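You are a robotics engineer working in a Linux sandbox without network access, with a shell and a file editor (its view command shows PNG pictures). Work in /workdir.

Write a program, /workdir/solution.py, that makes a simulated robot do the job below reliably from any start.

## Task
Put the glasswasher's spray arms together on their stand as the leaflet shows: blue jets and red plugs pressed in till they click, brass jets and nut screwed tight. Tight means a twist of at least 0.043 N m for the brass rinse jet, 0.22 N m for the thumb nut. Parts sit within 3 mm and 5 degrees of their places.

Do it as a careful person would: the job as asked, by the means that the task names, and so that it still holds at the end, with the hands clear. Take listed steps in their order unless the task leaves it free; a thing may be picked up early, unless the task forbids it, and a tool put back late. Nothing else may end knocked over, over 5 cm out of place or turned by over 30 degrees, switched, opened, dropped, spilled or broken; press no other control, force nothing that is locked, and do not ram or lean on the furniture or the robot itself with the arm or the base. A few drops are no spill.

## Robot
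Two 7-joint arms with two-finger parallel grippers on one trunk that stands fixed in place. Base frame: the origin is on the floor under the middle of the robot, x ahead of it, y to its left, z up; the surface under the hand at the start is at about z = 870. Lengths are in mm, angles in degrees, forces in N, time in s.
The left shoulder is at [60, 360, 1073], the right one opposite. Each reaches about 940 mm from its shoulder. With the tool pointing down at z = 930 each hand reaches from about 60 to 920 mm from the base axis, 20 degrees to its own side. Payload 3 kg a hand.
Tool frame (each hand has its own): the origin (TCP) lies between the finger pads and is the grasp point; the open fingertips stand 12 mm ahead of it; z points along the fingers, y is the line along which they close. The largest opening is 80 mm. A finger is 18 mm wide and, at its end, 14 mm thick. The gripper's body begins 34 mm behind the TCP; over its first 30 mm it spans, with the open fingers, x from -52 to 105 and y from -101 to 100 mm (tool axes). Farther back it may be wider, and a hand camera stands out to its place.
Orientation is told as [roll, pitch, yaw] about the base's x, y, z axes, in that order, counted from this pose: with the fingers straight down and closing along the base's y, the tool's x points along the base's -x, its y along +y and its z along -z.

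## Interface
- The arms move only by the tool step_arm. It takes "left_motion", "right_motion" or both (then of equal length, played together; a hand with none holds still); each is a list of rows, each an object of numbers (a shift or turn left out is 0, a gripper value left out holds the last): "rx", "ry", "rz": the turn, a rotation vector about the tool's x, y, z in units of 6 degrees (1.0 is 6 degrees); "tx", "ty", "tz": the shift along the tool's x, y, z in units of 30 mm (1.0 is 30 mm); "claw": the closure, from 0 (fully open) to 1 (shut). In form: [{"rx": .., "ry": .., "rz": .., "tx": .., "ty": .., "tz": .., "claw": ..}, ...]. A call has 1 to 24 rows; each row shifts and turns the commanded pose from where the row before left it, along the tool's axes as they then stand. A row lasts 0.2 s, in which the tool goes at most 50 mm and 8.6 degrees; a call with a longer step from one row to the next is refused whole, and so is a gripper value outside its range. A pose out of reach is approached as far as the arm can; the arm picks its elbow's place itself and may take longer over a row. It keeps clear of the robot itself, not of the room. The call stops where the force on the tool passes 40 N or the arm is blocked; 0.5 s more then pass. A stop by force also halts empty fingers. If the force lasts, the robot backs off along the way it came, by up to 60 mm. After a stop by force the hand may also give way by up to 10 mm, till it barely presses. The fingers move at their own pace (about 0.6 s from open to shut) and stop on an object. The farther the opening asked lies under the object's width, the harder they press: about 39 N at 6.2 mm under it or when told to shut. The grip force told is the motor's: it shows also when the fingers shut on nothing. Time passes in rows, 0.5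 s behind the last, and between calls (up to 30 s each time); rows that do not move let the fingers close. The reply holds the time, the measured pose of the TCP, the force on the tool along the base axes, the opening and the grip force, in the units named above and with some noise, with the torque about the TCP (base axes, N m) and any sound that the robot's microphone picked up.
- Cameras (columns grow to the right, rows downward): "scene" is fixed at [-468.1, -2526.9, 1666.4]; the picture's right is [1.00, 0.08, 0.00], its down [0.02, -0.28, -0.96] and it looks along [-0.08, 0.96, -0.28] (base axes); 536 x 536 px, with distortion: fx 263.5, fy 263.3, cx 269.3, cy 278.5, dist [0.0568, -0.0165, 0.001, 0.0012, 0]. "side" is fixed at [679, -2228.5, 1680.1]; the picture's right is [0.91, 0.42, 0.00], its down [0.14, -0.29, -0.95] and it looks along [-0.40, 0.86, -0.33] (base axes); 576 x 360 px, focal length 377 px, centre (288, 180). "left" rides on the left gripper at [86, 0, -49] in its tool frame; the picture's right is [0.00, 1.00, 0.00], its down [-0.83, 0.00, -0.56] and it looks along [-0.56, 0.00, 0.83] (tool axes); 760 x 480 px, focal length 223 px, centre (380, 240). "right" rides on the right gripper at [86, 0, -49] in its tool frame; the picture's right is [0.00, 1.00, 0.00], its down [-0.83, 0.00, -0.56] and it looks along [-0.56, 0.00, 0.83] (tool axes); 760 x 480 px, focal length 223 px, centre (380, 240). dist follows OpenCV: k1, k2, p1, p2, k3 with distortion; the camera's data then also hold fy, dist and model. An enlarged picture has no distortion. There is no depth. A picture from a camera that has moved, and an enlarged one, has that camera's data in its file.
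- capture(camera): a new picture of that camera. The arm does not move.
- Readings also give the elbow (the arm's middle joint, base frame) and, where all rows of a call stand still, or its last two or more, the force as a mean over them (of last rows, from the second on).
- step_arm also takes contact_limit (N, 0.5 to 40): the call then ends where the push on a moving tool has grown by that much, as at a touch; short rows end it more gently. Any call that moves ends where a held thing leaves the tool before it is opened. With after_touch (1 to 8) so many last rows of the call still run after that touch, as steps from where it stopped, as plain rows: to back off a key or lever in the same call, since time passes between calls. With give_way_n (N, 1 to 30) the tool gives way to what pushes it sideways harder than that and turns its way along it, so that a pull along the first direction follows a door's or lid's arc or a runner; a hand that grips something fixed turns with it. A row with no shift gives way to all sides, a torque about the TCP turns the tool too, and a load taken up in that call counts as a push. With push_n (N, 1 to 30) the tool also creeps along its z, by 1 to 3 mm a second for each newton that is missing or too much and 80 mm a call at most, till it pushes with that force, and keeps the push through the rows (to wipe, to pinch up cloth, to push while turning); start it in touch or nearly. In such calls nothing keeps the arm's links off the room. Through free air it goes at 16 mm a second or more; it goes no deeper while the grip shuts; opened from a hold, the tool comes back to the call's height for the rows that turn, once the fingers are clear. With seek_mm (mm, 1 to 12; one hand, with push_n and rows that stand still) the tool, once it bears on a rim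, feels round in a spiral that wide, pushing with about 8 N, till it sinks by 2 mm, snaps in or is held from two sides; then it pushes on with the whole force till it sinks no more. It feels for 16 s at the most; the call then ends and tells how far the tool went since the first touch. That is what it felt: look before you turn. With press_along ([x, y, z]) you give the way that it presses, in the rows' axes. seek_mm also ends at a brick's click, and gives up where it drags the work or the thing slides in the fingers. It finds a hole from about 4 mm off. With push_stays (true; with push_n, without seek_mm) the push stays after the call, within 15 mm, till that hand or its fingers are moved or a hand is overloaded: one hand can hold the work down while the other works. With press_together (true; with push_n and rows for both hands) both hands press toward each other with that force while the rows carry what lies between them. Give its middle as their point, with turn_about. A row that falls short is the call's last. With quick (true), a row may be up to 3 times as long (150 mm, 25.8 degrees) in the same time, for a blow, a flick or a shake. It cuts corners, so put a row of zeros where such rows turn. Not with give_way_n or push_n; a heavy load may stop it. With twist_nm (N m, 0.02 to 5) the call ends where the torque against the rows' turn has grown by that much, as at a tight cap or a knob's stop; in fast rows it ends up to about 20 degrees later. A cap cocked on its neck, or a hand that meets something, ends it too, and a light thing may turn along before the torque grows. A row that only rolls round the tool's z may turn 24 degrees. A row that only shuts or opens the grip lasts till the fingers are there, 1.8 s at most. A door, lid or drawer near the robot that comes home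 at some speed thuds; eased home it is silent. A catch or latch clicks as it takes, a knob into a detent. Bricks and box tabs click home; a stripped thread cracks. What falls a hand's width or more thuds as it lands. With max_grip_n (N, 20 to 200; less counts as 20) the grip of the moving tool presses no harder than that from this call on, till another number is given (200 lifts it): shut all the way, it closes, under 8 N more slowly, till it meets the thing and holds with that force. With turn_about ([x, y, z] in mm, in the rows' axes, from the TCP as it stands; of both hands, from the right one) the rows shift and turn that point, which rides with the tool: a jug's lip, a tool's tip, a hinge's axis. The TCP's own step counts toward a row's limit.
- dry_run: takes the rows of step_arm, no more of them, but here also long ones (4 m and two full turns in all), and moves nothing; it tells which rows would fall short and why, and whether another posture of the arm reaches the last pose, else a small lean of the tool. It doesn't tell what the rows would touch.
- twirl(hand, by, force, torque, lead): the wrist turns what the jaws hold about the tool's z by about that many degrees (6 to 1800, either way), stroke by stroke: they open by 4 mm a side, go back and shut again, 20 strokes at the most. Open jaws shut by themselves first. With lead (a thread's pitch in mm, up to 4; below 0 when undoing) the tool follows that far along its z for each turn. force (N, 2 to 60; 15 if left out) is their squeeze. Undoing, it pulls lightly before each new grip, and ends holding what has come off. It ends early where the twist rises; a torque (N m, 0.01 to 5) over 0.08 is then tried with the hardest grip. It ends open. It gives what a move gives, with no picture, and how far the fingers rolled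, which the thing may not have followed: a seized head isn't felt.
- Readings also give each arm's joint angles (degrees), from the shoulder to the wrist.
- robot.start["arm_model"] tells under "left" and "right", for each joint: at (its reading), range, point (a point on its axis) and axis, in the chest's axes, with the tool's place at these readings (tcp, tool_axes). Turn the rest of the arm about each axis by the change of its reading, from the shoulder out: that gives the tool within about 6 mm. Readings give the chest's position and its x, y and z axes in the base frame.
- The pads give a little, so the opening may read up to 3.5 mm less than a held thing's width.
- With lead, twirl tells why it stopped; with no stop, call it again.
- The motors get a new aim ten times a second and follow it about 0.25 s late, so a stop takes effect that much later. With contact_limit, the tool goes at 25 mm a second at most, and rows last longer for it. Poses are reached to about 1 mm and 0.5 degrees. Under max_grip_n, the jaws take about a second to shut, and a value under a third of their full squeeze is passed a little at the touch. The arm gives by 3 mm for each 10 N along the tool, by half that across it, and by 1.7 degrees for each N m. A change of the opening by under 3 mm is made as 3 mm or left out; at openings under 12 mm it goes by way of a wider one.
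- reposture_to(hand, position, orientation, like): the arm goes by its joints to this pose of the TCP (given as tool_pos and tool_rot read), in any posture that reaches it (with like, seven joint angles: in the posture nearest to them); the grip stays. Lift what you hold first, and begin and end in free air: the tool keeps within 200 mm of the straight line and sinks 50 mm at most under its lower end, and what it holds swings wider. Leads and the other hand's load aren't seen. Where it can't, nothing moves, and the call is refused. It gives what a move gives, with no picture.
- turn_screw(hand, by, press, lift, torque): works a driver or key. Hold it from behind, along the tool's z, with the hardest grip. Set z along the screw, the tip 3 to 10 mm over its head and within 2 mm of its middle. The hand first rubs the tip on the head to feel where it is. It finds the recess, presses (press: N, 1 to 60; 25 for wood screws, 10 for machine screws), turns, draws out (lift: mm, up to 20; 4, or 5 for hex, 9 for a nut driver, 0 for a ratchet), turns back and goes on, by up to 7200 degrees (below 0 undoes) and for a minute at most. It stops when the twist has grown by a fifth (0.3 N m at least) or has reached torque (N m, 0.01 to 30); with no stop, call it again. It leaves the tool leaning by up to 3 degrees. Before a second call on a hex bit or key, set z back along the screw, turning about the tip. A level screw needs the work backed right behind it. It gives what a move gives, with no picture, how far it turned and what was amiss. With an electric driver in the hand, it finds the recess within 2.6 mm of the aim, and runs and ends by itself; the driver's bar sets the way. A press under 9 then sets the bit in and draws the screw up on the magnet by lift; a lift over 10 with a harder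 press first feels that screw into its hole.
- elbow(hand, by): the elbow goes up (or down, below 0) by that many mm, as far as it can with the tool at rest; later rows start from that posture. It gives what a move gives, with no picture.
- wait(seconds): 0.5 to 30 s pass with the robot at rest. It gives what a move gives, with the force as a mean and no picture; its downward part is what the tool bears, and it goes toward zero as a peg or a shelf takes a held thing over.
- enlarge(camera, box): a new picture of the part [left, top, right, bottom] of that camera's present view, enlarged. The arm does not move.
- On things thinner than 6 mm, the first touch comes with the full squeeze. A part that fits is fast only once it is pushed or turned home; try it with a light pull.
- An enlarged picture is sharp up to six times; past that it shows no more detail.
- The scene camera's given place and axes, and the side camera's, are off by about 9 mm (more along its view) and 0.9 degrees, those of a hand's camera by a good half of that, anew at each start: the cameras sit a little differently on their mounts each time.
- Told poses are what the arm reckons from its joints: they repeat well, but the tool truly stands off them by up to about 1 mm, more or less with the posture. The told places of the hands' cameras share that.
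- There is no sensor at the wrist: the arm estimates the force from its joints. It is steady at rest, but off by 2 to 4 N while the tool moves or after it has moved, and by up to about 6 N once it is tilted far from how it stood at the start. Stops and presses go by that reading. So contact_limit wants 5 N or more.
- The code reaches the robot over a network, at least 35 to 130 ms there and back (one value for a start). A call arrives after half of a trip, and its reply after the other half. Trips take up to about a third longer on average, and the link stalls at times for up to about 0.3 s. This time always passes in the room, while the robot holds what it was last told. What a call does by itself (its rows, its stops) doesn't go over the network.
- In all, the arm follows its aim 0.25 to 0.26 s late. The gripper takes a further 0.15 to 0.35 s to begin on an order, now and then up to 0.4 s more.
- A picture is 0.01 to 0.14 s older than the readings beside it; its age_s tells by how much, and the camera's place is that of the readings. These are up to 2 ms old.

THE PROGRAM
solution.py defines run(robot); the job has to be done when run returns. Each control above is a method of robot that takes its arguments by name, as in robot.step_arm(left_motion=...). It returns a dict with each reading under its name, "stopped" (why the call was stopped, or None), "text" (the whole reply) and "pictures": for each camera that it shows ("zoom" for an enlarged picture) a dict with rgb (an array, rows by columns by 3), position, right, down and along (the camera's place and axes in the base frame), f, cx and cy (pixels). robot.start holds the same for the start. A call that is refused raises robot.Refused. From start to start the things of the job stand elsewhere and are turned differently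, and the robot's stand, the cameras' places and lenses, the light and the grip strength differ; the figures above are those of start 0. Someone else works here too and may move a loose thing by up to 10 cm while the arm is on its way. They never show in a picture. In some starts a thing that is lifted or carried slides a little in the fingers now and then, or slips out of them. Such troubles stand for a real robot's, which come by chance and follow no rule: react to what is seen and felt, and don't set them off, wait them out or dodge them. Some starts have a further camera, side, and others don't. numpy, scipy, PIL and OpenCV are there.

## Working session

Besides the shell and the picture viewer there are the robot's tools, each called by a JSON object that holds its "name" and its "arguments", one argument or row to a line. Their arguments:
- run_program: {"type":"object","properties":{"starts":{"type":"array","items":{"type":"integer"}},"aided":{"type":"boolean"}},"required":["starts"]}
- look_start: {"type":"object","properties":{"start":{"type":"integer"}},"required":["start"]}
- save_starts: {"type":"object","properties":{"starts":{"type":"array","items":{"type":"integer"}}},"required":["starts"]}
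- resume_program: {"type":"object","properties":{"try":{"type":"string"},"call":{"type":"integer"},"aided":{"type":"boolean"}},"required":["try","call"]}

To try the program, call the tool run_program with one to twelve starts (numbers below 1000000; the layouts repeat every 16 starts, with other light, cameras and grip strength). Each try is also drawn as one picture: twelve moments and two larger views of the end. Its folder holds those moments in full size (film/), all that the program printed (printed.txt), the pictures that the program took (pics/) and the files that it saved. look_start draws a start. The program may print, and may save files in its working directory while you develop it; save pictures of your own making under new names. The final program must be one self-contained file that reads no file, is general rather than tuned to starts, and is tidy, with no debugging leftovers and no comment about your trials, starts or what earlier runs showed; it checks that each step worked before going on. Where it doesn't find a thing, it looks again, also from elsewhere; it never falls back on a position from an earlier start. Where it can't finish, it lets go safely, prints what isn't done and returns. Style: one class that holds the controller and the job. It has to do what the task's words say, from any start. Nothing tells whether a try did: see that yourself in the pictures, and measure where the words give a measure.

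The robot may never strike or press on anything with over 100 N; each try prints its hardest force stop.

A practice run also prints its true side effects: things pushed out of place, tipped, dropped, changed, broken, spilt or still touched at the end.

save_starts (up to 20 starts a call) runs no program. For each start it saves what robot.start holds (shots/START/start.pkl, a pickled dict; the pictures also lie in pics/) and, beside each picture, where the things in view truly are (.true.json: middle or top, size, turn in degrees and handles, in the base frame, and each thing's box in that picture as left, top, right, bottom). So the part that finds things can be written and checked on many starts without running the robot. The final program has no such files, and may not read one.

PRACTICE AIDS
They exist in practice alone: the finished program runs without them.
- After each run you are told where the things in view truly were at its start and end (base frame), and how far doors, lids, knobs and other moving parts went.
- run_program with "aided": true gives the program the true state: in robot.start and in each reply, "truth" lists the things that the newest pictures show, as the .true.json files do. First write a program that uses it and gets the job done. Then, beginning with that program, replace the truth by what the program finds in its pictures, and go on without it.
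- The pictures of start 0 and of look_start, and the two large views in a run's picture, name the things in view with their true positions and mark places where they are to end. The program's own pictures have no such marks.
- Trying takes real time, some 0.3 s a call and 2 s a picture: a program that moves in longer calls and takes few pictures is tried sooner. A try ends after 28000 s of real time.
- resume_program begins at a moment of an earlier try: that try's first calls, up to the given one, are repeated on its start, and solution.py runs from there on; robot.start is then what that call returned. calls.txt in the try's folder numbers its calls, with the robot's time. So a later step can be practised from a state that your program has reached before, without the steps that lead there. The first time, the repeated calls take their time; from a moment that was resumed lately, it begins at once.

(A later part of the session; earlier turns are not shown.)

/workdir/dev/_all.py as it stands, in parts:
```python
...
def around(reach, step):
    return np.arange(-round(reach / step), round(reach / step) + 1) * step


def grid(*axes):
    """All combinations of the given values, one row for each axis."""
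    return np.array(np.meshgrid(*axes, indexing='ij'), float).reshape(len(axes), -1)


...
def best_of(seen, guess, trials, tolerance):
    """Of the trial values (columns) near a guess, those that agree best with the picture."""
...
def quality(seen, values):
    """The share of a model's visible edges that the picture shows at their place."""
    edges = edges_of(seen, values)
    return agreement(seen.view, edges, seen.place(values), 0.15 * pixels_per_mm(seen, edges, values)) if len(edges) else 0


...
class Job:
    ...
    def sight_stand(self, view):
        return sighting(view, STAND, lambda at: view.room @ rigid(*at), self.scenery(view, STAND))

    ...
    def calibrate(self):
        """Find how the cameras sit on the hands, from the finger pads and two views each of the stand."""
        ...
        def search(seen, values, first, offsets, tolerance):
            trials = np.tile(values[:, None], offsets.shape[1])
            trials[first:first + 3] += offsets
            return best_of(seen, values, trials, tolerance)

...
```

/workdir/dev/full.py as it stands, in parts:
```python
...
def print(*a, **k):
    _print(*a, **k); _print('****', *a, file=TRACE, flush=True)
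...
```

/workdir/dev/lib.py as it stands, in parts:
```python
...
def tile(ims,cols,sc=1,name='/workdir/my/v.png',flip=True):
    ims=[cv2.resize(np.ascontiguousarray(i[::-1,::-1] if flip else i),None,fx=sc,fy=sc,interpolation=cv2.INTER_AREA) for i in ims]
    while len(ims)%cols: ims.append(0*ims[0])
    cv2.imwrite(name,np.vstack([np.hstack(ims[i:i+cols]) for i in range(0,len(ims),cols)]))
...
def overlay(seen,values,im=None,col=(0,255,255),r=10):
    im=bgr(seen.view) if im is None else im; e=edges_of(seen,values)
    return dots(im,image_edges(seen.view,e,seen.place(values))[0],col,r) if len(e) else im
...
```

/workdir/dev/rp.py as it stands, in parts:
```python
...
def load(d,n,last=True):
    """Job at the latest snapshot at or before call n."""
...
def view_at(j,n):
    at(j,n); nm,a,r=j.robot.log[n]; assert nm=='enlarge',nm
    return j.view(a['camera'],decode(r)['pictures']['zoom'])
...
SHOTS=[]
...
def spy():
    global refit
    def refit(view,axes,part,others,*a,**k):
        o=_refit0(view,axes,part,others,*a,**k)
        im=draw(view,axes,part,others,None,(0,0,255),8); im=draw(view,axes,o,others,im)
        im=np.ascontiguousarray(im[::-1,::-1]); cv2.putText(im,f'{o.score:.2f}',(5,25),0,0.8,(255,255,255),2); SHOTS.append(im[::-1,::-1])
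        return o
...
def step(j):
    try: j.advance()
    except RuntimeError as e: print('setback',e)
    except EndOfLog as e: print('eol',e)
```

```bash
cd /workdir; cat > dev/tr.sh <<'E'
# usage: tr.sh run [before] [after]   context round setbacks
grep -B${2:-7} -A${3:-1} '\*\*\*\* Setback' /workdir/runs/$1/trace.txt | cut -c1-160
E
sh dev/tr.sh 021_start5 6 1
```

```text
[342 628s]   seen blue jet [-162.9, 69.5, -0.3] t90 h-0 s0.76
[344 633s]   lower -0.3 [0.0, 0.1] [0.5, 1.1, 0.7] 
[346 636s]   got [-155.1, 69.5, 33.3, 34.8, -0.2] w14.8 True
[346 636s] IN -105.5 [-11.1, -113.6, 86.7, -55.3, 70.0] lack2.4
[350 642s]   seat [-7.7, -106.0, 70.5] t0.1 h86.2 s0.53
[352 643s]   held [5.8, 0.0, 13.7] p-55.3 y-0.0 -> [3.2, -0.1, 12.6] p-55.1 y-0.1 s0.55
**** Setback: the blue jet has shifted between the fingers.
[352 643s] DOWN
--
[363 658s]   seen blue jet [-162.7, -279.1, -0.4] t90 h30 s0.72
[365 664s]   lower 0.0 [-0.0, 0.4] [1.8, 0.5, -0.4] 
[367 666s]   got [-156.3, -275.0, 32.6, 45.0, 30.3] w15.2 True
[367 666s] IN -105.5 [-11.7, -113.0, 86.1, -45.0, 60.0] lack2.9
[370 670s]   seat [-7.8, -106.0, 70.9] t0.1 h86.2 s0.65
[372 671s]   held [3.3, 0.0, 14.7] p-45.0 y-0.0 -> [2.0, -0.1, 12.3] p-44.7 y-0.0 s0.61
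**** Setback: the blue jet has shifted between the fingers.
[372 671s] DOWN
--
[577 1136s]   got [97.9, -381.3, 32.6, 45.0, 119.3] w14.8 True
[577 1136s] IN -132 [-15.7, -138.9, 125.7, -44.8, 60.0] lack0.0
[580 1141s]   seat [-11.4, -131.4, 110.7] t0.3 h85.5 s0.63
[582 1142s]   held [2.1, 0.0, 13.9] p-44.8 y-0.0 -> [1.2, -0.1, 13.0] p-45.0 y-0.0 s0.64
[584 1145s]   lower 0.1 [0.1, -0.2] [-2.1, -0.7, 1.3] 
[590 1152s]   seat [-18.1, -131.9, 110.2] t0.2 h82.4 s0.66
**** Setback: the brass jet does not show in its place.
[595 1160s]   inspect [-3.1  0.1  0. ] ['83.8/1.5', '82.1/2.3'] s0.43
[601 1169s]   seat [-14.8, -131.4, 109.7] t1.7 h82.9 s0.72
[601 1169s]   gap 3.61 t4.8 s0.31
[603 1173s]   lower 0.4 [-0.0, -0.5] [-0.5, 0.7, 0.6] 
[604 1193s]   twirl 90.0 2 the grip shut on nothing thud
[604 1193s]   screw right False
[608 1198s]   seat [-19.7, -130.3, 110.6] t1.1 h80.7 s0.69
**** Setback: the brass jet does not show in its place.
[613 1206s]   inspect [ 0.7  0.1 -0. ] ['84.7/0.1', '80.0/0.3'] s0.61
[619 1216s]   seat [-22.7, -130.2, 109.3] t0.7 h80.3 s0.73
**** Setback: the brass jet does not show in its place.
[624 1224s]   inspect [-3.7 -0.2 -0. ] ['84.3/2.8', '81.9/0.9'] s0.38
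[632 1232s] SURVEY [700.5  25.6 877.2] missing []
[632 1232s] PICK brass jet [101.1, -216.4, 7.5] t90 h114 s0.88 right [101.5, -217.4, 15.5, 0.0, 23.5] o29 c16 staging
[636 1250s]   seen brass jet [100.4, -215.9, 7.7] t90 h114 s0.70
[638 1256s]   lower 6.1 [-0.8, -0.1] [-1.1, -0.6, 0.4] STOP
**** Setback: the fingers met something beside the brass jet.
[644 1266s]   inspect [ 1.  -0.3 -0. ] ['84.7/0.2', '80.0/0.2'] s0.65
--
[671 1318s] IN 132 [18.1, 136.0, 125.1, -40.1, -50.0] lack0.0
[675 1323s]   seat [22.9, 130.2, 111.0] t0.5 h80.1 s0.62
[677 1325s]   held [1.3, 0.0, 13.9] p-40.1 y-0.0 -> [1.0, 0.0, 13.1] p-40.0 y0.3 s0.59
[679 1328s]   lower -0.1 [-0.2, -0.3] [0.3, -0.3, -0.2] 
[680 1329s]   !! step_arm thud None
[685 1334s]   seat [31.6, 128.7, 111.0] t0.0 h76.0 s0.71
**** Setback: the brass jet does not show in its place.
[688 1336s]   inspect [-3.6  0.1 -0. ] ['83.2/0.7', '77.9/0.5'] s0.44
[692 1340s]   seat [37.3, 126.8, 108.9] t1.0 h73.8 s0.44
**** Setback: the brass jet does not show in its place.
[695 1344s]   inspect [-3.6  0.1 -0. ] ['83.7/1.3', '78.0/0.3'] s0.48
[699 1348s]   seat [34.9, 128.4, 111.8] t0.4 h74.8 s0.57
**** Setback: the brass jet does not show in its place.
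[702 1351s]   inspect [-0.1  0.6 -0. ] ['84.6/0.6', '75.9/0.5'] s0.62
--
[751 1528s]   screw right True
[755 1532s]   seat [-36.4, -127.5, 110.3] t0.6 h74.3 s0.53
[755 1532s]   gap 0.15 t0.5 s0.75
[755 1532s] in the way ['brass jet [-10.6, 164.1, 10.5] t33 h-38 s0.48']
[755 1532s] PICK brass jet [-10.6, 164.1, 10.5] t33 h-38 s0.48 left [-9.0, 162.2, 24.5, -25.0, -47.8] o26 c24 staging
[761 1543s]   seen brass jet [-10.4, 164.8, 9.5] t47 h146 s0.57
**** Setback: the brass jet lies otherwise than it seemed.
[764 1548s]   inspect [-0.1  0.6 -0. ] ['84.4/0.5', '74.4/0.5'] s0.64
--
[814 1644s] TURN wide arm left [13.1, 120.3, 66.5, 0.0, -96.2] -> [-83.7, 87.4, 66.5, 0.0, -46.2]
[819 1653s]   lower -0.4 [0.0, 0.1] [-0.6, 2.0, 0.6] 
[826 1664s]   inspect [ 1.3  1.3 -0. ] ['132.5/0.8', '-113.0/0.6'] s0.70
[826 1664s] TURN narrow arm left [37.9, 89.3, 106.7, 0.0, -113.0] -> [-68.6, 68.6, 106.7, 0.0, -45.0]
[831 1674s]   lower 0.8 [0.2, -0.6] [0.5, 1.1, -1.0] 
[838 1685s]   inspect [ 1.3  1.3 -0. ] ['132.5/1.3', '-46.5/0.2'] s0.67
**** Setback: no brass jet was to be reached.
[841 1687s]   inspect [ 1.3  1.3 -0. ] ['132.4/0.9', '-46.5/0.1'] s0.65
--
[845 1697s]   seen brass jet [-11.5, 163.1, 9.5] t45 h149 s0.69
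[847 1704s]   lower 0.1 [-0.1, -0.0] [0.0, 1.2, 1.7] 
[849 1706s]   got [-10.6, 162.7, 45.7, 24.7, -0.5] w14.8 False
[849 1706s] DOWN
[850 1706s]   held [-8.8, -0.0, 12.6] p65.9 y0.5 -> [-8.1, 0.1, 14.6] p60.5 y0.5 s0.82
[852 1708s]   !! step_arm None stopped in row 4 (left hand): the held thing left the tool; the commanded pose is now the measured one
**** Setback: the left hand did not get through: stopped in row 4 (left hand): the held thing left the tool; the commanded pose is now the measured one.
[855 1711s]   inspect [ 1.3  1.3 -0. ] ['136.0/0.8', '-46.5/0.1'] s0.23
--
[939 1859s]   seen brass jet [-162.5, -277.1, -0.4] t90 h31 s0.74
[941 1865s]   lower 0.3 [0.2, 0.2] [-0.2, -0.4, -0.1] 
[943 1867s]   got [-157.0, -273.6, 32.7, 44.6, 30.7] w14.8 True
[943 1867s] IN 132 [3.0, -138.0, 125.9, -45.4, 120.0] lack0.0
[946 1872s]   seat [-1.3, -131.8, 110.5] t0.6 h-90.4 s0.72
[948 1873s]   held [2.5, 0.0, 14.2] p-45.4 y-0.0 -> [1.4, -0.2, 12.3] p-46.2 y-0.0 s0.53
**** Setback: the brass jet has shifted between the fingers.
[948 1873s] DOWN
--
[978 1915s]   lower 0.4 [0.7, -0.8] [-0.7, -0.1, -0.8] 
[979 1975s]   twirl 990.0 7 None 
[980 1998s]   twirl 65.0 3 the twist at the wrist rose to the torque asked for 
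[981 2010s]   twirl 2.0 2 the twist at the wrist rose to the torque asked for 
[981 2010s]   screw right True
[985 2013s]   seat [-25.3, -129.4, 109.5] t0.7 h-101.0 s0.29
**** Setback: the brass jet does not show in its place.
[990 2021s]   inspect [-0.3 -1.  -0. ] ['89.5/0.7', '-92.9/0.4'] s0.65
--
[1021 2082s] PICK thumb nut [4.2, -314.8, 12.2] t0 h-69 s0.46 right [4.2, -314.8, 15.5, 0.0, 20.7] o44 c3 placing
[1025 2088s]   seen thumb nut [4.1, -314.5, 12.0] t0 h41 s0.62
[1027 2093s]   lower -0.5 [0.0, 0.7] [0.2, 0.0, -1.4] 
[1029 2096s]   got [4.3, -313.7, 40.2, 0.1, 20.3] w34.1 True
[1029 2096s] IN 0 [0.1, 0.2, 134.0, -0.1, 49.9] lack0.0
[1031 2099s]   !! step_arm thud stopped in row 11 (right hand): the held thing left the tool; the commanded pose is now the measured one
**** Setback: the right hand did not get through: stopped in row 11 (right hand): the held thing left the tool; the commanded pose is now the measured one.
[1036 2107s]   inspect [-0.3 -1.  -0. ] ['89.5/0.8', '-93.3/0.1'] s0.65
[1040 2111s]   seat [1.4, 0.8, 112.4] t0.1 h-0.0 s0.58
**** Setback: the thumb nut does not show in its place.
[1043 2114s]   inspect [-0.3 -1.  -0. ] ['89.5/0.6', '-93.3/0.3'] s0.65
[1057 2139s] SURVEY [703.9  24.7 877.2] missing []
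[1057 2139s] PICK thumb nut [1.9, -172.6, 12.2] t0 h-73 s0.42 right [3.2, -175.3, 22.3, 50.0, -65.2] o44 c9 placing
[1061 2151s]   seen thumb nut [1.4, -170.6, 13.3] t6 h-172 s0.29
**** Setback: the thumb nut lies otherwise than it seemed.
[1066 2162s]   inspect [-0.3 -1.  -0. ] ['89.5/0.4', '-93.3/0.3'] s0.64
--
[1085 2197s] TURN wide arm left [1.5, 121.0, 66.5, 0.0, -90.7] -> [-51.1, 109.7, 66.5, 0.0, -65.0]
[1090 2206s]   lower -0.5 [-0.0, 0.2] [-0.8, 1.9, -0.5] 
[1097 2216s]   inspect [-0.3 -1.  -0. ] ['115.1/0.5', '-141.3/0.3'] s0.67
[1097 2216s] TURN narrow arm right [-75.7, -60.7, 106.7, 0.0, 38.7] -> [41.0, -87.9, 106.7, 0.0, 115.0]
[1104 2228s]   lower -0.1 [-0.3, 0.0] [-2.2, 0.7, -0.1] 
[1113 2246s]   inspect [-0.3 -1.  -0. ] ['115.4/0.7', '-68.1/1.5'] s0.62
**** Setback: no thumb nut was to be reached.
[1116 2248s]   inspect [-0.3 -1.  -0. ] ['115.5/0.7', '-66.6/0.1'] s0.63
```

```bash
cd /workdir; sh dev/tr.sh 021_start6 8 4; echo; sh dev/tr.sh 021_start4 3 5; echo; tail -42 runs/021_start4/trace.txt | cut -c1-160; echo; sh dev/tr.sh 021_start7 2 2 | head -50
```

```text
[211 360s]   seen blue jet [-54.1, 156.6, 7.5] t90 h65 s0.74
[213 364s]   lower -0.0 [-0.5, -0.1] [-1.3, -0.9, 3.5] 
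[215 367s]   got [-52.8, 163.9, 40.1, 49.9, 75.2] w15.1 True
[215 367s] IN 105.5 [2.5, 113.4, 85.7, -40.1, -110.0] lack1.8
[219 374s]   seat [0.0, 105.3, 71.9] t0.4 h89.7 s0.71
[221 376s]   held [1.5, 0.0, 15.1] p-40.1 y-0.0 -> [8.1, 0.4, 18.5] p-44.4 y-2.2 s0.41
[223 379s]   lower -0.3 [0.4, 0.2] [-2.1, 0.7, 3.4] 
[229 386s]   seat [-0.1, 105.7, 71.2] t0.2 h89.5 s0.64
**** Setback: the blue jet does not show in its place.
[232 389s]   inspect [0. 0. 0.] ['89.1/1.2'] s0.48
[236 392s]   seat [-0.2, 105.8, 71.3] t0.2 h89.8 s0.66
**** Setback: the blue jet does not show in its place.
[239 395s]   inspect [0. 0. 0.] ['89.2/1.5'] s0.49
[243 399s]   seat [-0.2, 106.0, 71.3] t0.2 h89.7 s0.66
**** Setback: the blue jet does not show in its place.
[246 402s]   inspect [0. 0. 0.] ['89.3/0.9'] s0.50
[252 405s] SURVEY [604.9 123.8 877.8] missing []
[252 405s] PICK blue jet [61.9, 123.4, 7.8] t88 h-1 s0.75 left [60.6, 123.4, 17.1, 5.0, -1.0] o19 c17 staging
[256 428s]   seen blue jet [60.3, 123.6, 7.7] t90 h-0 s0.65

[297 545s]   seat [4.8, 105.9, 71.1] t0.1 h87.5 s0.69
[297 545s]   gap 0.09 t0.2 s0.72
[297 545s] PICK blue jet [-161.5, 3.5, -0.5] t90 h45 s0.71 right [-156.0, 9.0, 7.7, 40.0, 45.0] o25 c15 placing
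**** Setback: the blue jet is not where it was.
[306 564s]   inspect [0. 0. 0.] ['87.9/0.9'] s0.57
[328 606s] SURVEY [705.1 -24.6 878.2] missing []
[328 606s] PICK blue jet [-212.0, -38.9, -0.5] t90 h49 s0.61 right [-207.0, -33.0, 7.3, 50.0, 49.3] o25 c11 placing
[332 625s]   seen blue jet [-212.3, -38.7, -0.3] t90 h49 s0.65
[334 630s]   lower 0.4 [-0.2, 0.2] [-3.5, 0.1, 2.0] 

[645 1430s]   seat [4.9, 132.9, 110.7] t0.2 h88.1 s0.62
[645 1430s]   gap -0.36 t1.3 s0.80
[645 1430s] PICK washer [4.3, -250.5, 10.9] t1 h172 s0.93 right [4.3, -250.5, 19.6, -5.0, 20.2] o38 c2 placing
[651 1440s]   seen washer [4.8, -249.5, 10.7] t0 h176 s0.82
[653 1444s]   lower 0.1 [-0.2, 0.3] [-1.4, -1.0, 2.2] 
[655 1446s]   got [4.5, -249.2, 44.6, -5.0, 20.1] w27.5 True
[655 1446s] IN 0 [0.1, 0.1, 121.2, -5.0, 40.0] lack2.2
[658 1450s]   seat [-0.8, 0.7, 109.5] t0.1 h-0.0 s0.51
[659 1450s]   held [1.0, -0.0, 10.5] p-5.0 y0.0 -> [1.9, -0.0, 10.8] p-5.0 y-0.9 s0.36
[661 1454s]   lower 0.7 [0.2, 0.2] [-1.2, -0.4, 2.3] 
[664 1456s]   seat [-0.9, 0.3, 109.4] t0.1 h0.0 s0.42
[664 1456s]   gap 0.05 t2.0 s0.33
[664 1456s] PICK thumb nut [-82.9, -313.5, 12.1] t0 h52 s0.49 right [-82.9, -313.5, 15.5, 0.0, 15.3] o44 c0 placing
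[668 1462s]   seen thumb nut [-83.1, -312.4, 12.2] t0 h157 s0.63
[670 1467s]   lower -0.9 [-0.3, 0.5] [-2.8, -1.0, -0.4] 
[672 1470s]   got [-83.3, -312.2, 39.6, -0.1, 13.8] w33.6 True
[672 1470s] IN 0 [-0.0, -0.0, 133.4, 0.1, 40.0] lack0.0
[675 1474s]   seat [-0.9, 0.4, 112.4] t0.0 h-0.0 s0.53
[676 1474s]   held [-0.0, -0.0, 14.4] p0.1 y0.0 -> [-1.1, -0.0, 15.2] p-0.3 y0.1 s0.80
[678 1478s]   lower 0.4 [0.8, 0.1] [-0.7, -1.4, -1.1] 
[684 1483s]   seat [-0.7, 0.6, 112.4] t0.0 h-0.0 s0.44
[684 1483s]   gap 7.58 t0.5 s0.77
[686 1487s]   lower -0.3 [-0.2, -0.3] [-2.0, -1.5, 0.7] 
[687 1554s]   twirl 1020.0 7 None 
[688 1620s]   twirl 900.0 6 None 
[689 1656s]   twirl 235.0 4 the twist at the wrist rose to the torque asked for 
[690 1670s]   twirl 0.0 2 the twist at the wrist rose to the torque asked for 
[690 1670s]   screw right True
[694 1674s]   seat [-0.5, 1.0, 112.6] t0.2 h-0.0 s0.47
[694 1674s]   gap -0.34 t0.5 s0.73
[697 1677s]   inspect [0. 0. 0.] ['87.2/1.4', '88.2/0.6'] s0.60
[697 1677s] TURN narrow arm right [-3.1, -97.0, 106.7, 0.0, 88.2] -> [-97.0, 2.4, 106.7, -0.0, -1.4]
[702 1686s]   lower 0.3 [0.3, 0.3] [-3.1, -0.6, -0.2] 
[709 1698s]   inspect [0. 0. 0.] ['86.9/1.3', '-0.1/0.6'] s0.64
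[709 1698s] TURN wide arm left [6.5, 120.8, 66.5, 0.0, -93.1] -> [0.0, 121.0, 66.5, 0.0, -90.0]
[716 1712s]   lower -0.2 [0.5, -0.3] [1.1, -0.4, 4.0] 
[725 1724s]   inspect [0. 0. 0.] ['90.1/1.5', '2.6/0.5'] s0.61
[725 1724s] TURN narrow arm right [-96.9, -4.4, 106.7, 0.0, 2.6] -> [-97.0, 0.0, 106.7, -0.0, -0.0]
[730 1732s]   lower -0.0 [0.1, 0.1] [-3.5, -2.3, -0.6] 
[737 1739s]   inspect [0. 0. 0.] ['90.1/1.4', '1.1/0.8'] s0.61
**** The spray arms are assembled.
**** time 1743.7 real 2595 calls 739

[197 341s]   gap -0.05 t0.3 s0.73
[197 341s] PICK blue jet [19.8, 354.2, 7.5] t90 h-118 s0.79 left [20.4, 355.3, 15.5, 0.0, -118.0] o25 c14 staging
**** Setback: the blue jet is not where it was.
[206 357s]   inspect [0. 0. 0.] ['90.0/0.6'] s0.56
[214 365s] SURVEY [ 654.7 -125.1  878. ] missing []
[214 365s] PICK blue jet [20.1, 354.3, 7.6] t90 h-116 s0.52 left [20.6, 355.5, 15.5, 0.0, -116.4] o25 c14 staging
**** Setback: the blue jet is not where it was.
[223 398s]   inspect [0. 0. 0.] ['90.0/0.5'] s0.58
[232 407s] SURVEY [ 654.7 -125.1  878. ] missing []
[232 407s] PICK blue jet [20.1, 354.1, 7.7] t90 h-118 s0.37 left [20.7, 355.2, 15.5, 0.0, -118.2] o25 c14 staging
**** Setback: the blue jet is not where it was.
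[242 443s]   inspect [0. 0. 0.] ['89.9/0.4'] s0.59
[315 665s] SURVEY [ 654.7 -125.1  878. ] missing ['blue jet']
--
[420 830s]   lower -1.4 [0.3, 0.3] [-0.5, -1.1, 0.6] 
[429 844s]   inspect [0. 0. 0.] ['115.1/0.5'] s0.59
**** Setback: no blue jet was to be seen.
[432 846s]   inspect [0. 0. 0.] ['115.2/0.6'] s0.60
[495 1004s] SURVEY [ 654.7 -125.1  878. ] missing []
[495 1004s] in the way ['blue jet [23.7, 364.6, -0.4] t90 h-117 s0.64']
[495 1004s] PICK blue jet [23.7, 364.6, -0.4] t90 h-117 s0.64 left [24.1, 368.7, 9.0, 20.0, -87.3] o29 c28 staging
**** Setback: the blue jet is not where it was.
[504 1048s]   inspect [0. 0. 0.] ['115.1/0.5'] s0.58
[574 1245s] SURVEY [ 654.7 -125.1  878. ] missing ['blue jet']
--
[603 1304s]   lower 0.5 [0.2, 0.3] [0.3, -0.6, -0.5] 
[612 1317s]   inspect [0. 0. 0.] ['114.8/0.5'] s0.59
**** Setback: no blue jet was to be seen.
[615 1319s]   inspect [0. 0. 0.] ['114.9/0.5'] s0.58
[686 1512s] SURVEY [ 654.7 -125.1  878. ] missing ['blue jet']
--
[715 1571s]   lower -0.3 [0.2, 0.4] [-0.4, -2.1, 0.5] 
[724 1585s]   inspect [0. 0. 0.] ['114.9/0.5'] s0.61
**** Setback: no blue jet was to be seen.
[727 1587s]   inspect [0. 0. 0.] ['115.0/0.5'] s0.60
[789 1752s] SURVEY [ 654.7 -125.1  878. ] missing []
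[789 1752s] in the way ['blue jet [24.0, 364.9, -0.5] t90 h-117 s0.43']
[789 1752s] PICK blue jet [24.0, 364.9, -0.5] t90 h-117 s0.43 left [24.4, 369.0, 9.0, 20.0, -86.8] o29 c28 staging
**** Setback: the blue jet is not where it was.
[799 1799s]   inspect [0. 0. 0.] ['114.9/0.6'] s0.59
[871 1985s] SURVEY [ 654.7 -125.1  878. ] missing ['blue jet']
--
[900 2044s]   lower -1.0 [0.0, 0.3] [-0.2, -2.5, -0.8] 
[909 2058s]   inspect [0. 0. 0.] ['115.2/0.5'] s0.58
**** Setback: no blue jet was to be seen.
[912 2060s]   inspect [0. 0. 0.] ['115.2/0.6'] s0.58
[977 2218s] SURVEY [ 654.7 -125.1  878. ] missing []
[977 2218s] in the way ['blue jet [23.8, 365.2, -0.4] t90 h-117 s0.33']
[977 2218s] PICK blue jet [23.8, 365.2, -0.4] t90 h-117 s0.33 left [24.2, 369.3, 7.3, 20.0, -87.3] o29 c27 staging
**** Setback: the blue jet is not where it was.
```

```bash
cd /workdir; cat > dev/u3.py <<'E'
exec(open('/workdir/dev/rp.py').read())
spy()
out=[]
def run(d,n,pick):
    j=load(d,n); k=len(SHOTS); step(j); S=SHOTS[k:]; print(d,j.robot.n,len(S)); out.extend(S[i] for i in pick if i<len(S)); return j
run('021_start7',197,[0])
run('021_start6',215,[0,1])
run('021_start5',346,[1])
run('021_start5',367,[1])
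run('021_start5',577,[0,1])
run('021_start5',586,[1])
tile(out,2,0.85)
E
export OMP_NUM_THREADS=1; time python dev/u3.py
```

```text
setback the blue jet is not where it was
021_start7 201 12
021_start6 225 2
setback the blue jet has shifted between the fingers
021_start5 352 2
setback the blue jet has shifted between the fingers
021_start5 372 2
021_start5 586 2
setback the brass jet does not show in its place
021_start5 590 2
real	0m8.313s
user	0m6.318s
sys	0m1.884s
```

View /workdir/my/v.png

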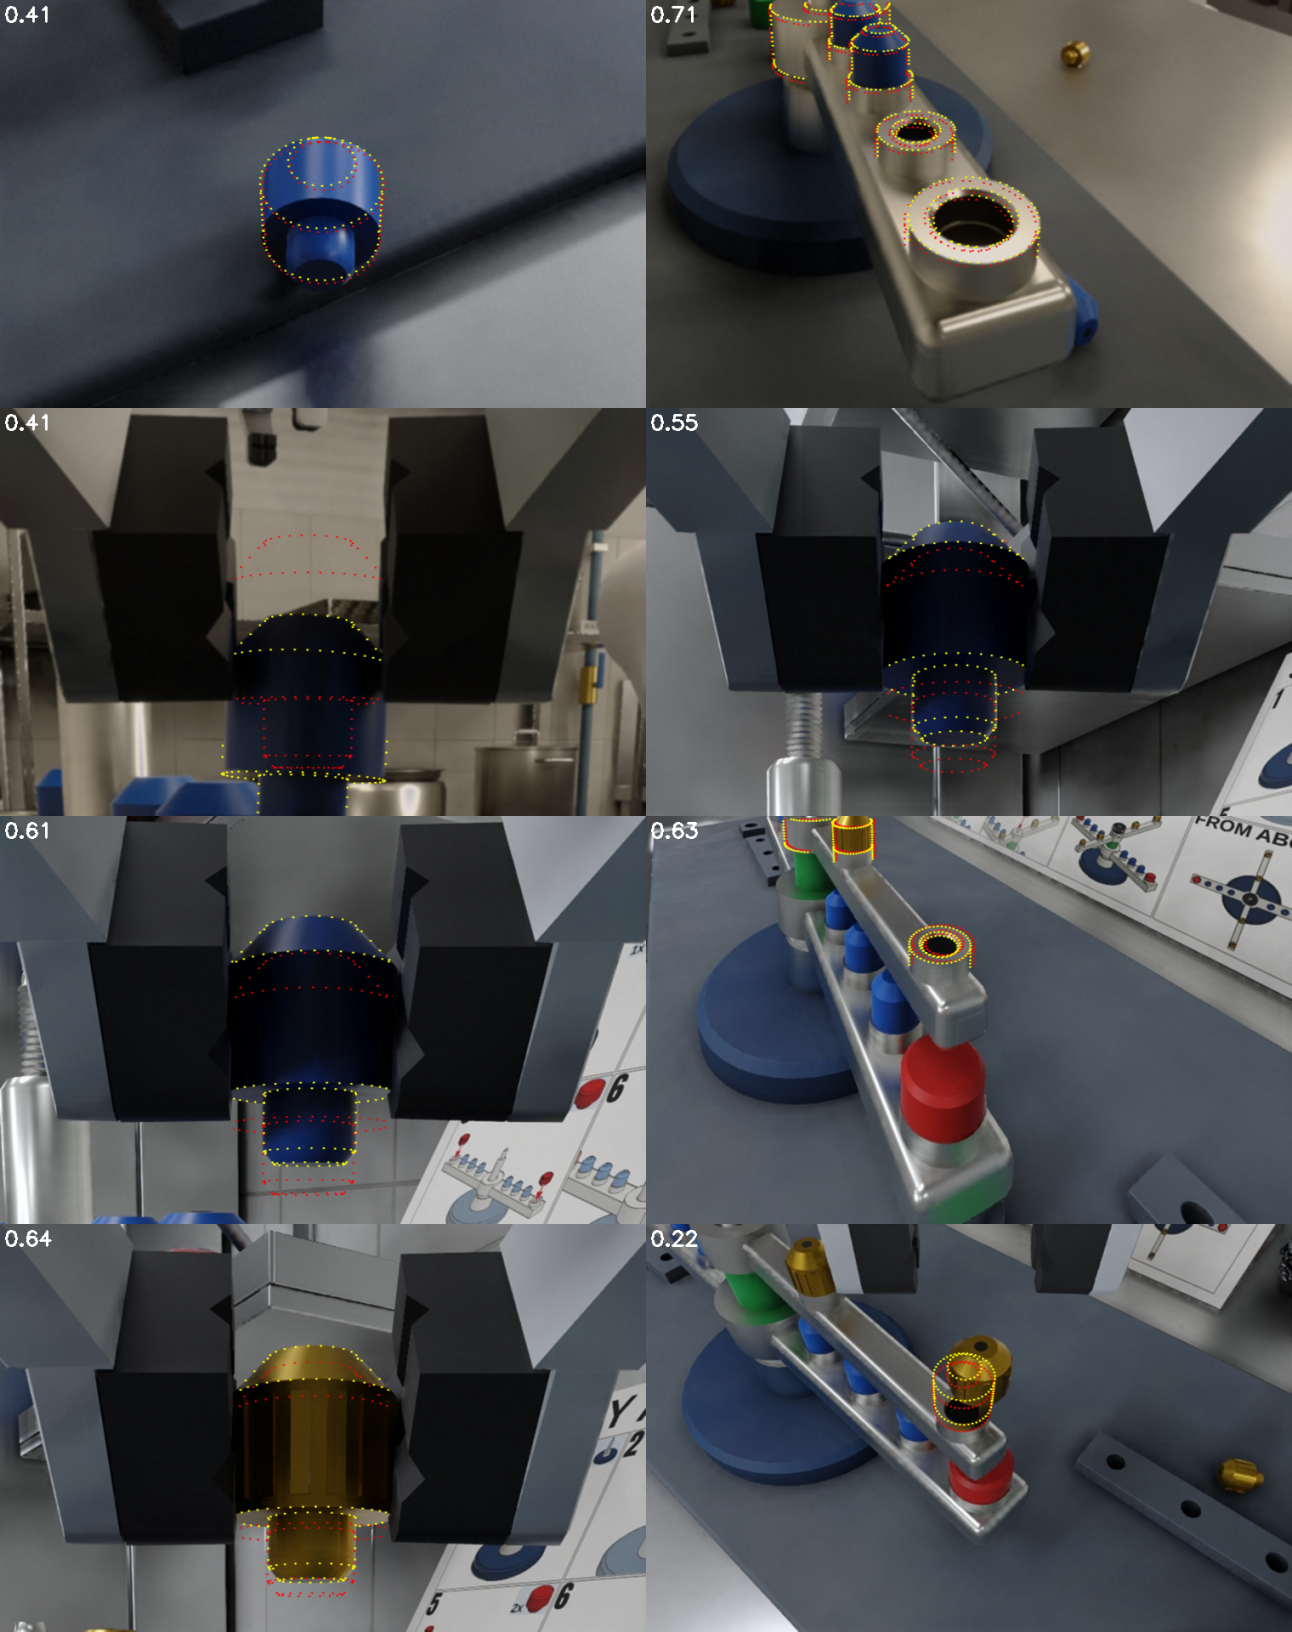

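```bash
cd /workdir; cat > dev/u4.py <<'E'
exec(open('/workdir/dev/rp.py').read())
import __main__
d=sys.argv[1]
j=load(d,0); step(j)
fits=[]; _fit=fit
def fit(s,g,*a,**k):
    v=_fit(s,g,*a,**k); fits.append((s,v)); return v
try: j.calibrate()
except EndOfLog as e: print(e)
s,v=fits[-1]; print(v[:6],v[6:12],v[12:15],v[15:].reshape(-1,3)); print([round(quality(x,v),2) for x in s])
ims=[overlay(x,v,None,r=9) for x in s]
for n in (595,613):
    j=load(d,n); vw=view_at(j,n); seen=j.sight_stand(vw)
    place = best_of(seen, j.bench, j.bench[:, None] + grid(around(40, 1.5), around(40, 1.5), [0]), 2); p2 = _fit([seen], place, (5, 5, 0.05))
    print(vw.hand,place-j.bench,p2-j.bench,quality(seen,p2),quality(seen,j.bench)); ims.append(overlay(seen,p2,None,r=9))
tile(ims,2,0.85)
E
export OMP_NUM_THREADS=1; time python dev/u4.py 021_start5
```

```text
diverged at 42: enlarge vs dry_runTraceback (most recent call last):
  File "/workdir/dev/u4.py", line 10, in <module>
    s,v=fits[-1]; print(v[:6],v[6:12],v[12:15],v[15:].reshape(-1,3)); print([round(quality(x,v),2) for x in s])
        ~~~~^^^^
IndexError: list index out of range

real	0m50.402s
user	0m49.678s
sys	0m0.662s
```

View /workdir/my/v.png

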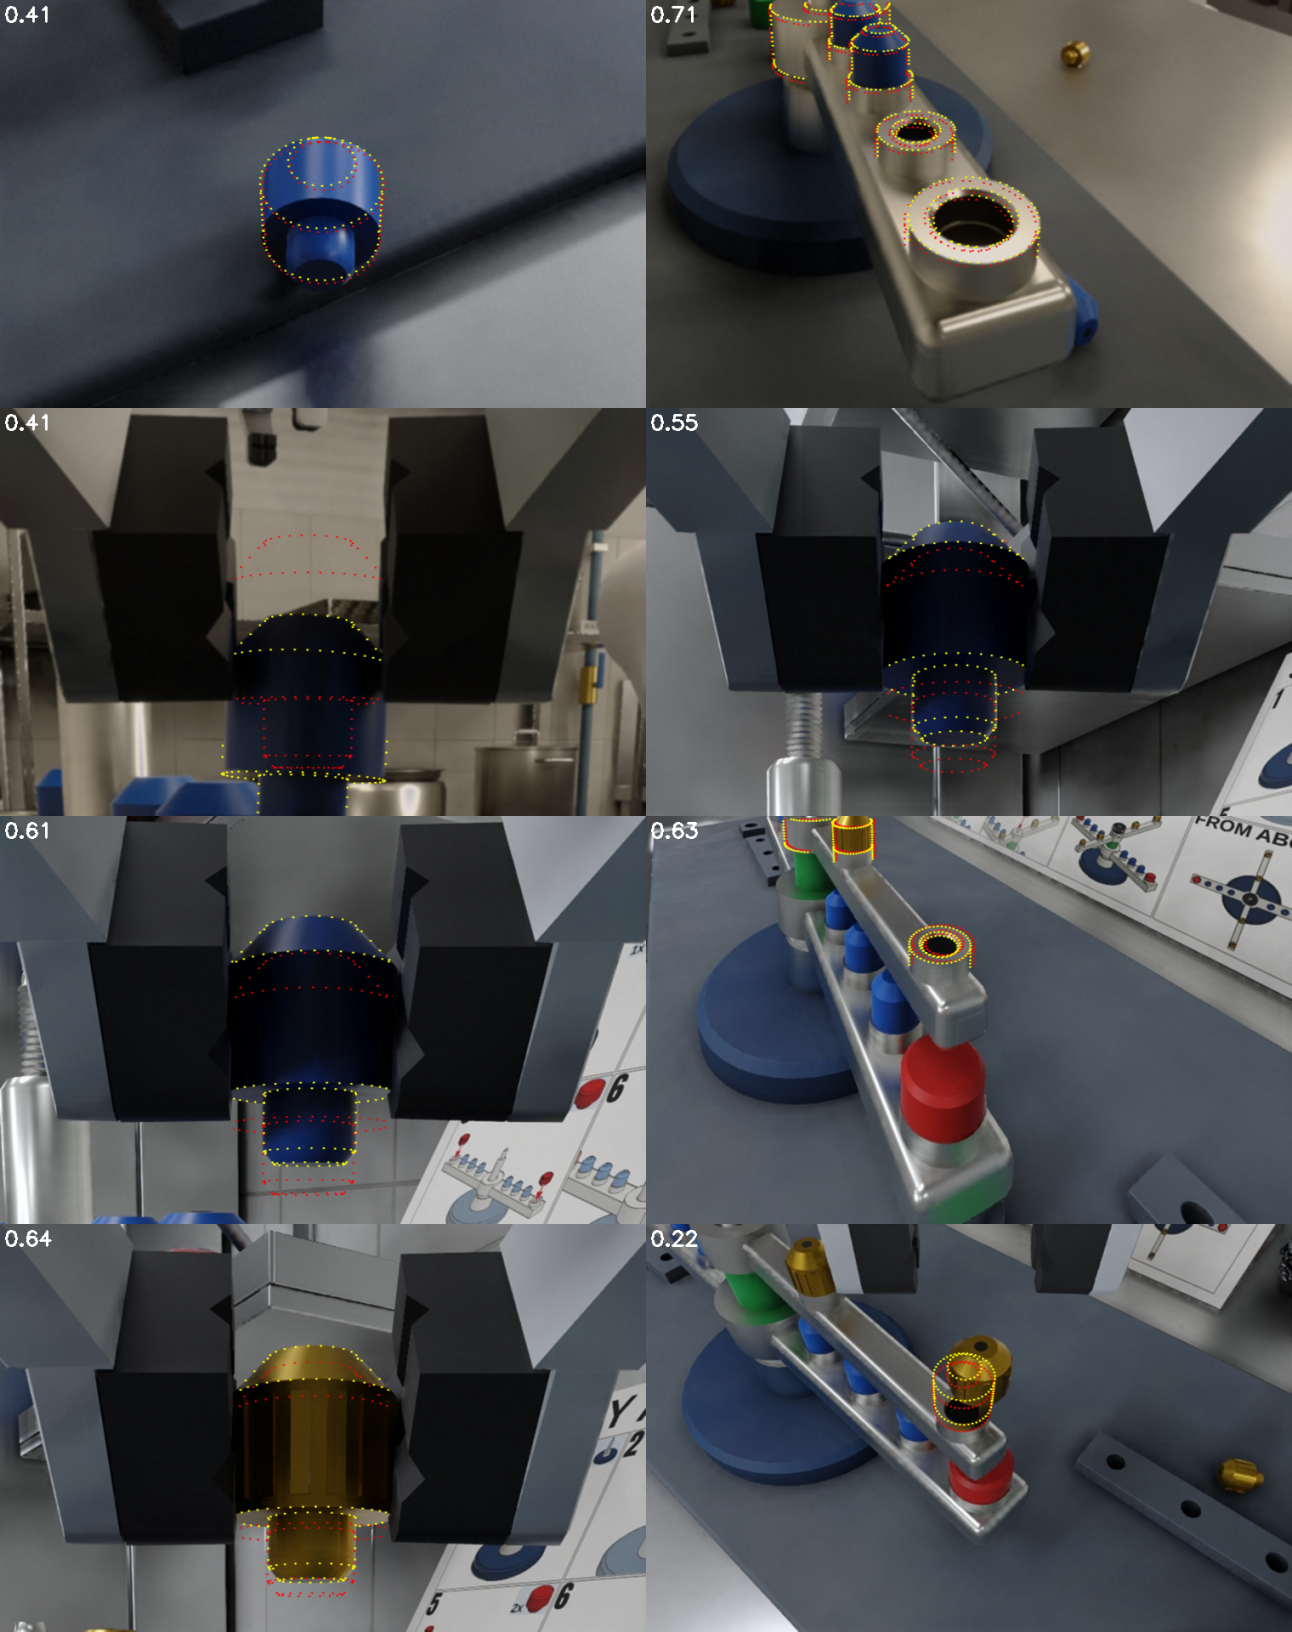

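```bash
cd /workdir; sed -i 's/j=load(d,0); step(j)/j=load(d,0,False); step(j)/' dev/u4.py; export OMP_NUM_THREADS=1; time python dev/u4.py 021_start5
```

```text
[ 0.87  0.92  5.53  0.77 -0.3  -0.03] [ 3.91  6.49 10.3   0.37 -0.46  0.24] [704.16  25.77 877.18] [[ 0.89 -0.07  0.03]
 [ 0.33 -0.4   0.13]
 [-0.78  0.64 -0.3 ]
 [-0.44 -0.18 -0.4 ]]
[np.float64(0.79), np.float64(0.83), np.float64(0.6), np.float64(0.65), np.float64(0.66), np.float64(0.71)]
left [-3.  0.  0.] [-1.67 -0.03  0.  ] 0.3160779519233401 0.45217845580511157
left [-3.   1.5  0. ] [ 0.62  0.09 -0.  ] 0.5039127644705796 0.46839238632014635
real	0m3.935s
user	0m3.146s
sys	0m0.768s
```

View /workdir/my/v.png

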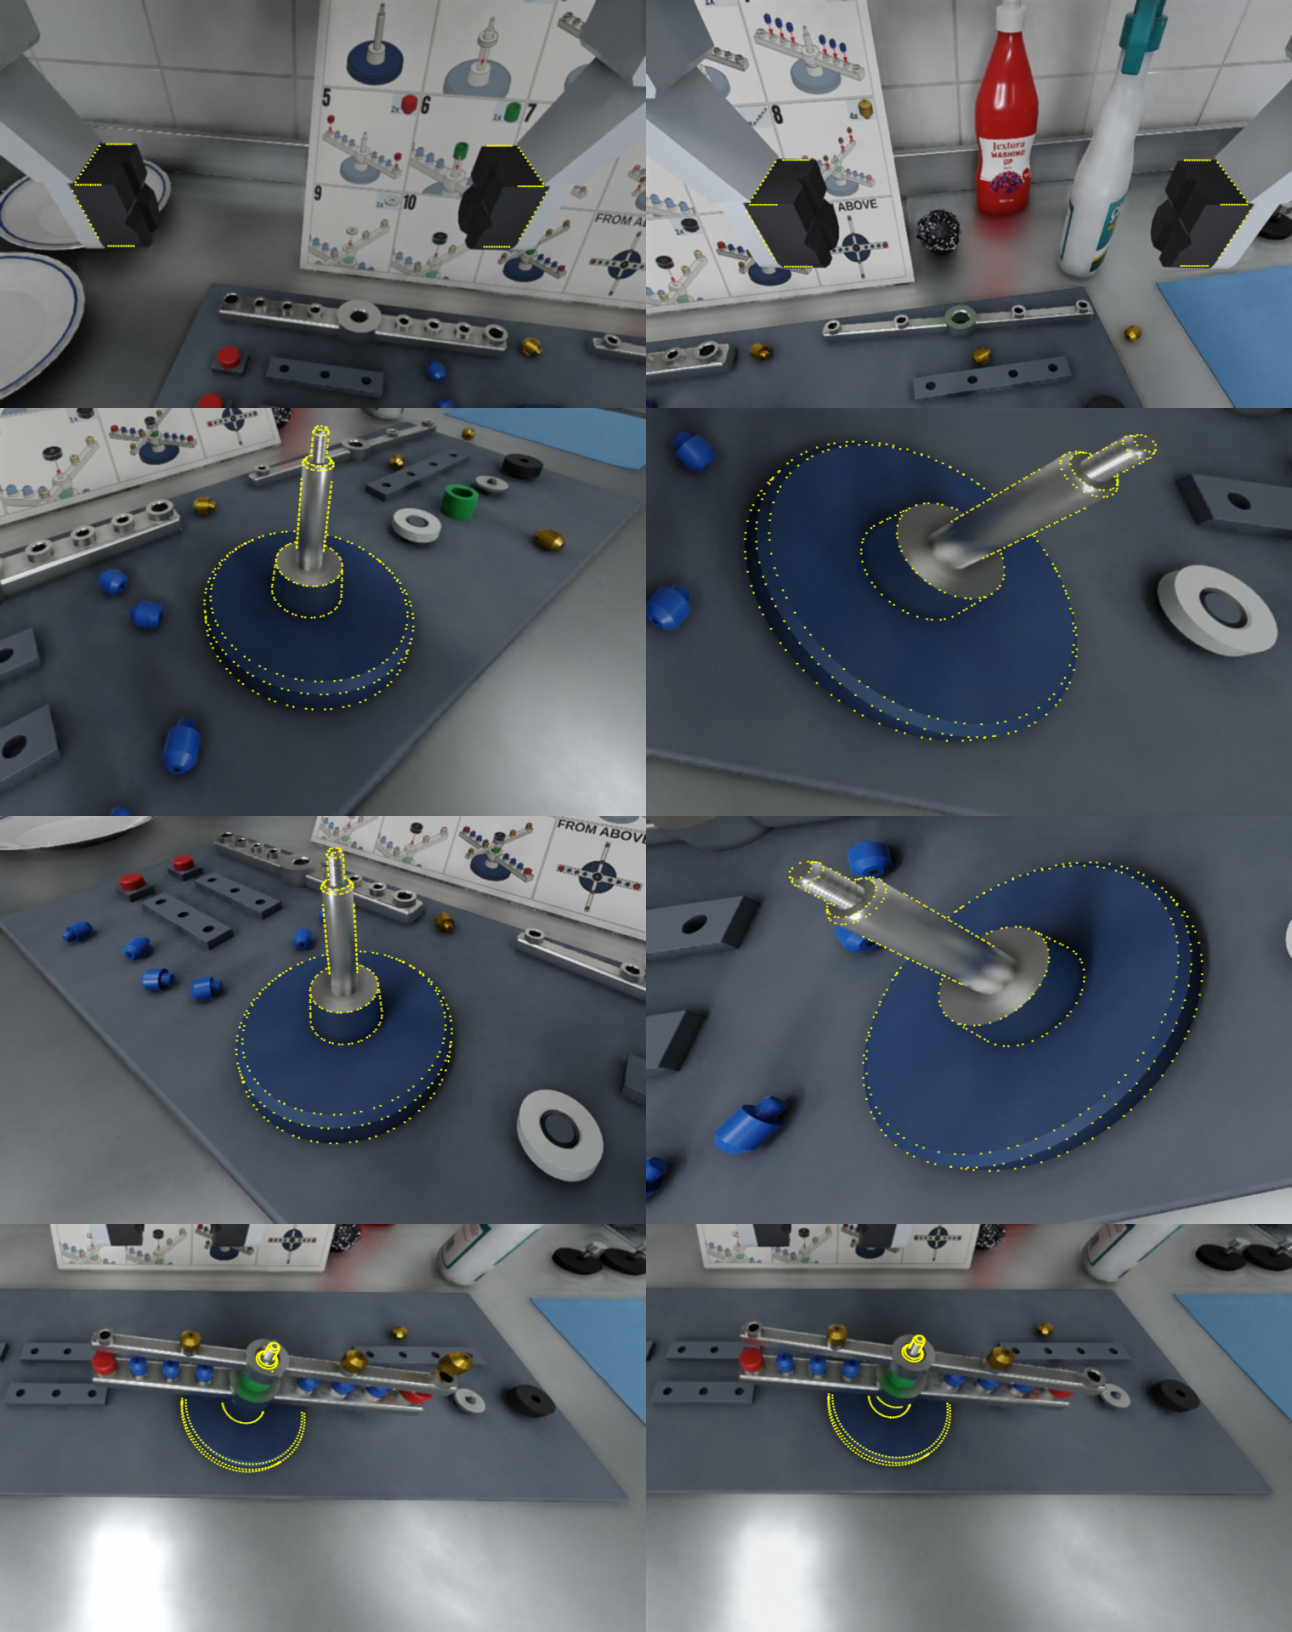

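```bash
cd /workdir; cat > dev/helds.py <<'E'
import re,sys,glob,numpy as np
for pat in sys.argv[1:]:
  for d in sorted(glob.glob('/workdir/runs/'+pat)):
    rows={}
    for l in open(d+'/trace.txt'):
        m=re.search(r'PICK (\w+) (\w+) .* (left|right) \[',l)
        if m: key=(m[1],m[3]); first=True
        m=re.search(r'got \[(.*?)\] w(\S+) (\w+)',l)
        if m: p=float(m[1].split(',')[3]); sq=m[3]=='True'
        m=re.search(r'held \[(.*?)\] p(\S+) \S+ -> \[(.*?)\] p(\S+) \S+ s(\S+)',l)
        if m and first and sq:
            first=False; a=np.array(eval(m[1])); b=np.array(eval(m[3])); e=b-a
            # along the camera's line of sight (away +) and across it (down +)
            u=np.array([-86,0,63.]); u/=np.linalg.norm(u); w=np.array([u[2],0,-u[0]])
            rows.setdefault(key,[]).append(f'({p:.0f}: {e@u:+.1f},{e@w:+.1f})')
    print(d[-10:])
    for k in sorted(rows,key=lambda k:k[1]):
        if k[0] in('blue','brass','red'): print('  ',*k,' '.join(rows[k]))
E
python dev/helds.py '02[01]_*'
```

```text
020_start0
   blue left (50: +0.3,-0.2) (45: -0.3,+0.6) (45: -0.1,+0.7)
   red left (0: +0.3,+0.2) (-15: +0.4,-0.0)
   brass left (50: +0.3,-0.4)
   blue right (55: -0.9,+1.2) (50: -0.5,+0.5) (45: -1.0,-1.0)
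   brass right (50: +0.7,-0.7) (40: +1.0,-0.5)
020_start1
   blue left (55: +2.2,+1.3) (50: +0.4,+0.7) (45: +0.2,+0.5)
   blue right (40: -0.8,+0.8)
020_start2
   blue left (40: +0.7,+0.3) (40: -0.8,+0.1) (45: -0.3,+0.3)
   blue right (55: -1.7,+1.0) (40: +0.8,-1.0)
020_start3
   blue left (50: -0.3,-0.4)
   blue right (55: +0.3,-0.9)
021_start4
   blue left (50: -0.3,+0.6) (-0: -0.1,+0.3) (45: -0.3,-0.1) (-0: +1.1,-0.5) (45: -0.4,-0.1) (-0: -0.5,-0.7)
   red left (0: +0.6,-0.1) (-20: +0.5,-0.2)
   brass left (50: +0.7,-1.1)
   blue right (50: -0.7,-0.1) (50: -0.0,+0.1) (50: -0.1,+0.4)
   brass right (50: +0.5,+1.0) (50: +0.6,-0.6) (45: +0.3,-0.5) (20: -0.1,-0.3)
021_start5
   blue left (0: -0.4,-1.1) (-0: -0.8,-0.9) (0: -1.1,-2.5) (45: -1.7,-0.4) (50: -0.8,-0.0) (0: -0.9,-0.2) (45: -1.2,-0.3) (5: -0.7,-0.7)
   red left (0: -0.4,-0.7) (-10: -0.4,-0.1)
   brass left (50: -0.3,-0.2) (50: -1.5,-0.2) (50: -0.2,-0.8) (5: -0.4,-0.4)
   blue right (40: +0.4,-1.0) (50: -0.3,-1.9) (35: +1.4,-2.4) (45: -0.4,-2.7) (45: +1.3,-1.2)
   brass right (45: +0.2,-1.3) (5: +1.6,-2.3) (45: +0.7,-2.5) (30: +1.4,-2.3) (45: -0.2,-2.2) (45: +0.3,-2.5)
021_start6
   brass left (-0: -0.5,-0.1) (50: +1.7,+1.2) (50: +0.5,+0.7) (45: -0.3,-0.4)
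   blue left (0: +0.7,-0.5) (0: -0.1,-0.9) (0: -0.2,-0.9) (45: +0.5,-0.3) (40: +0.5,-0.3) (50: -3.3,+6.6) (5: +0.3,-1.5) (40: +1.0,-0.8)
   red left (0: +0.3,-0.2) (-5: +1.0,-0.3)
   blue right (50: -1.4,-0.4) (50: -0.3,-0.7)
   brass right (50: +0.4,+0.9)
021_start7
   blue left (55: +0.1,+0.8) (0: -0.5,-2.6) (50: +0.3,-0.9) (40: +0.1,-0.6)
   blue right (50: +0.0,-0.5) (45: +0.0,-0.6)
```

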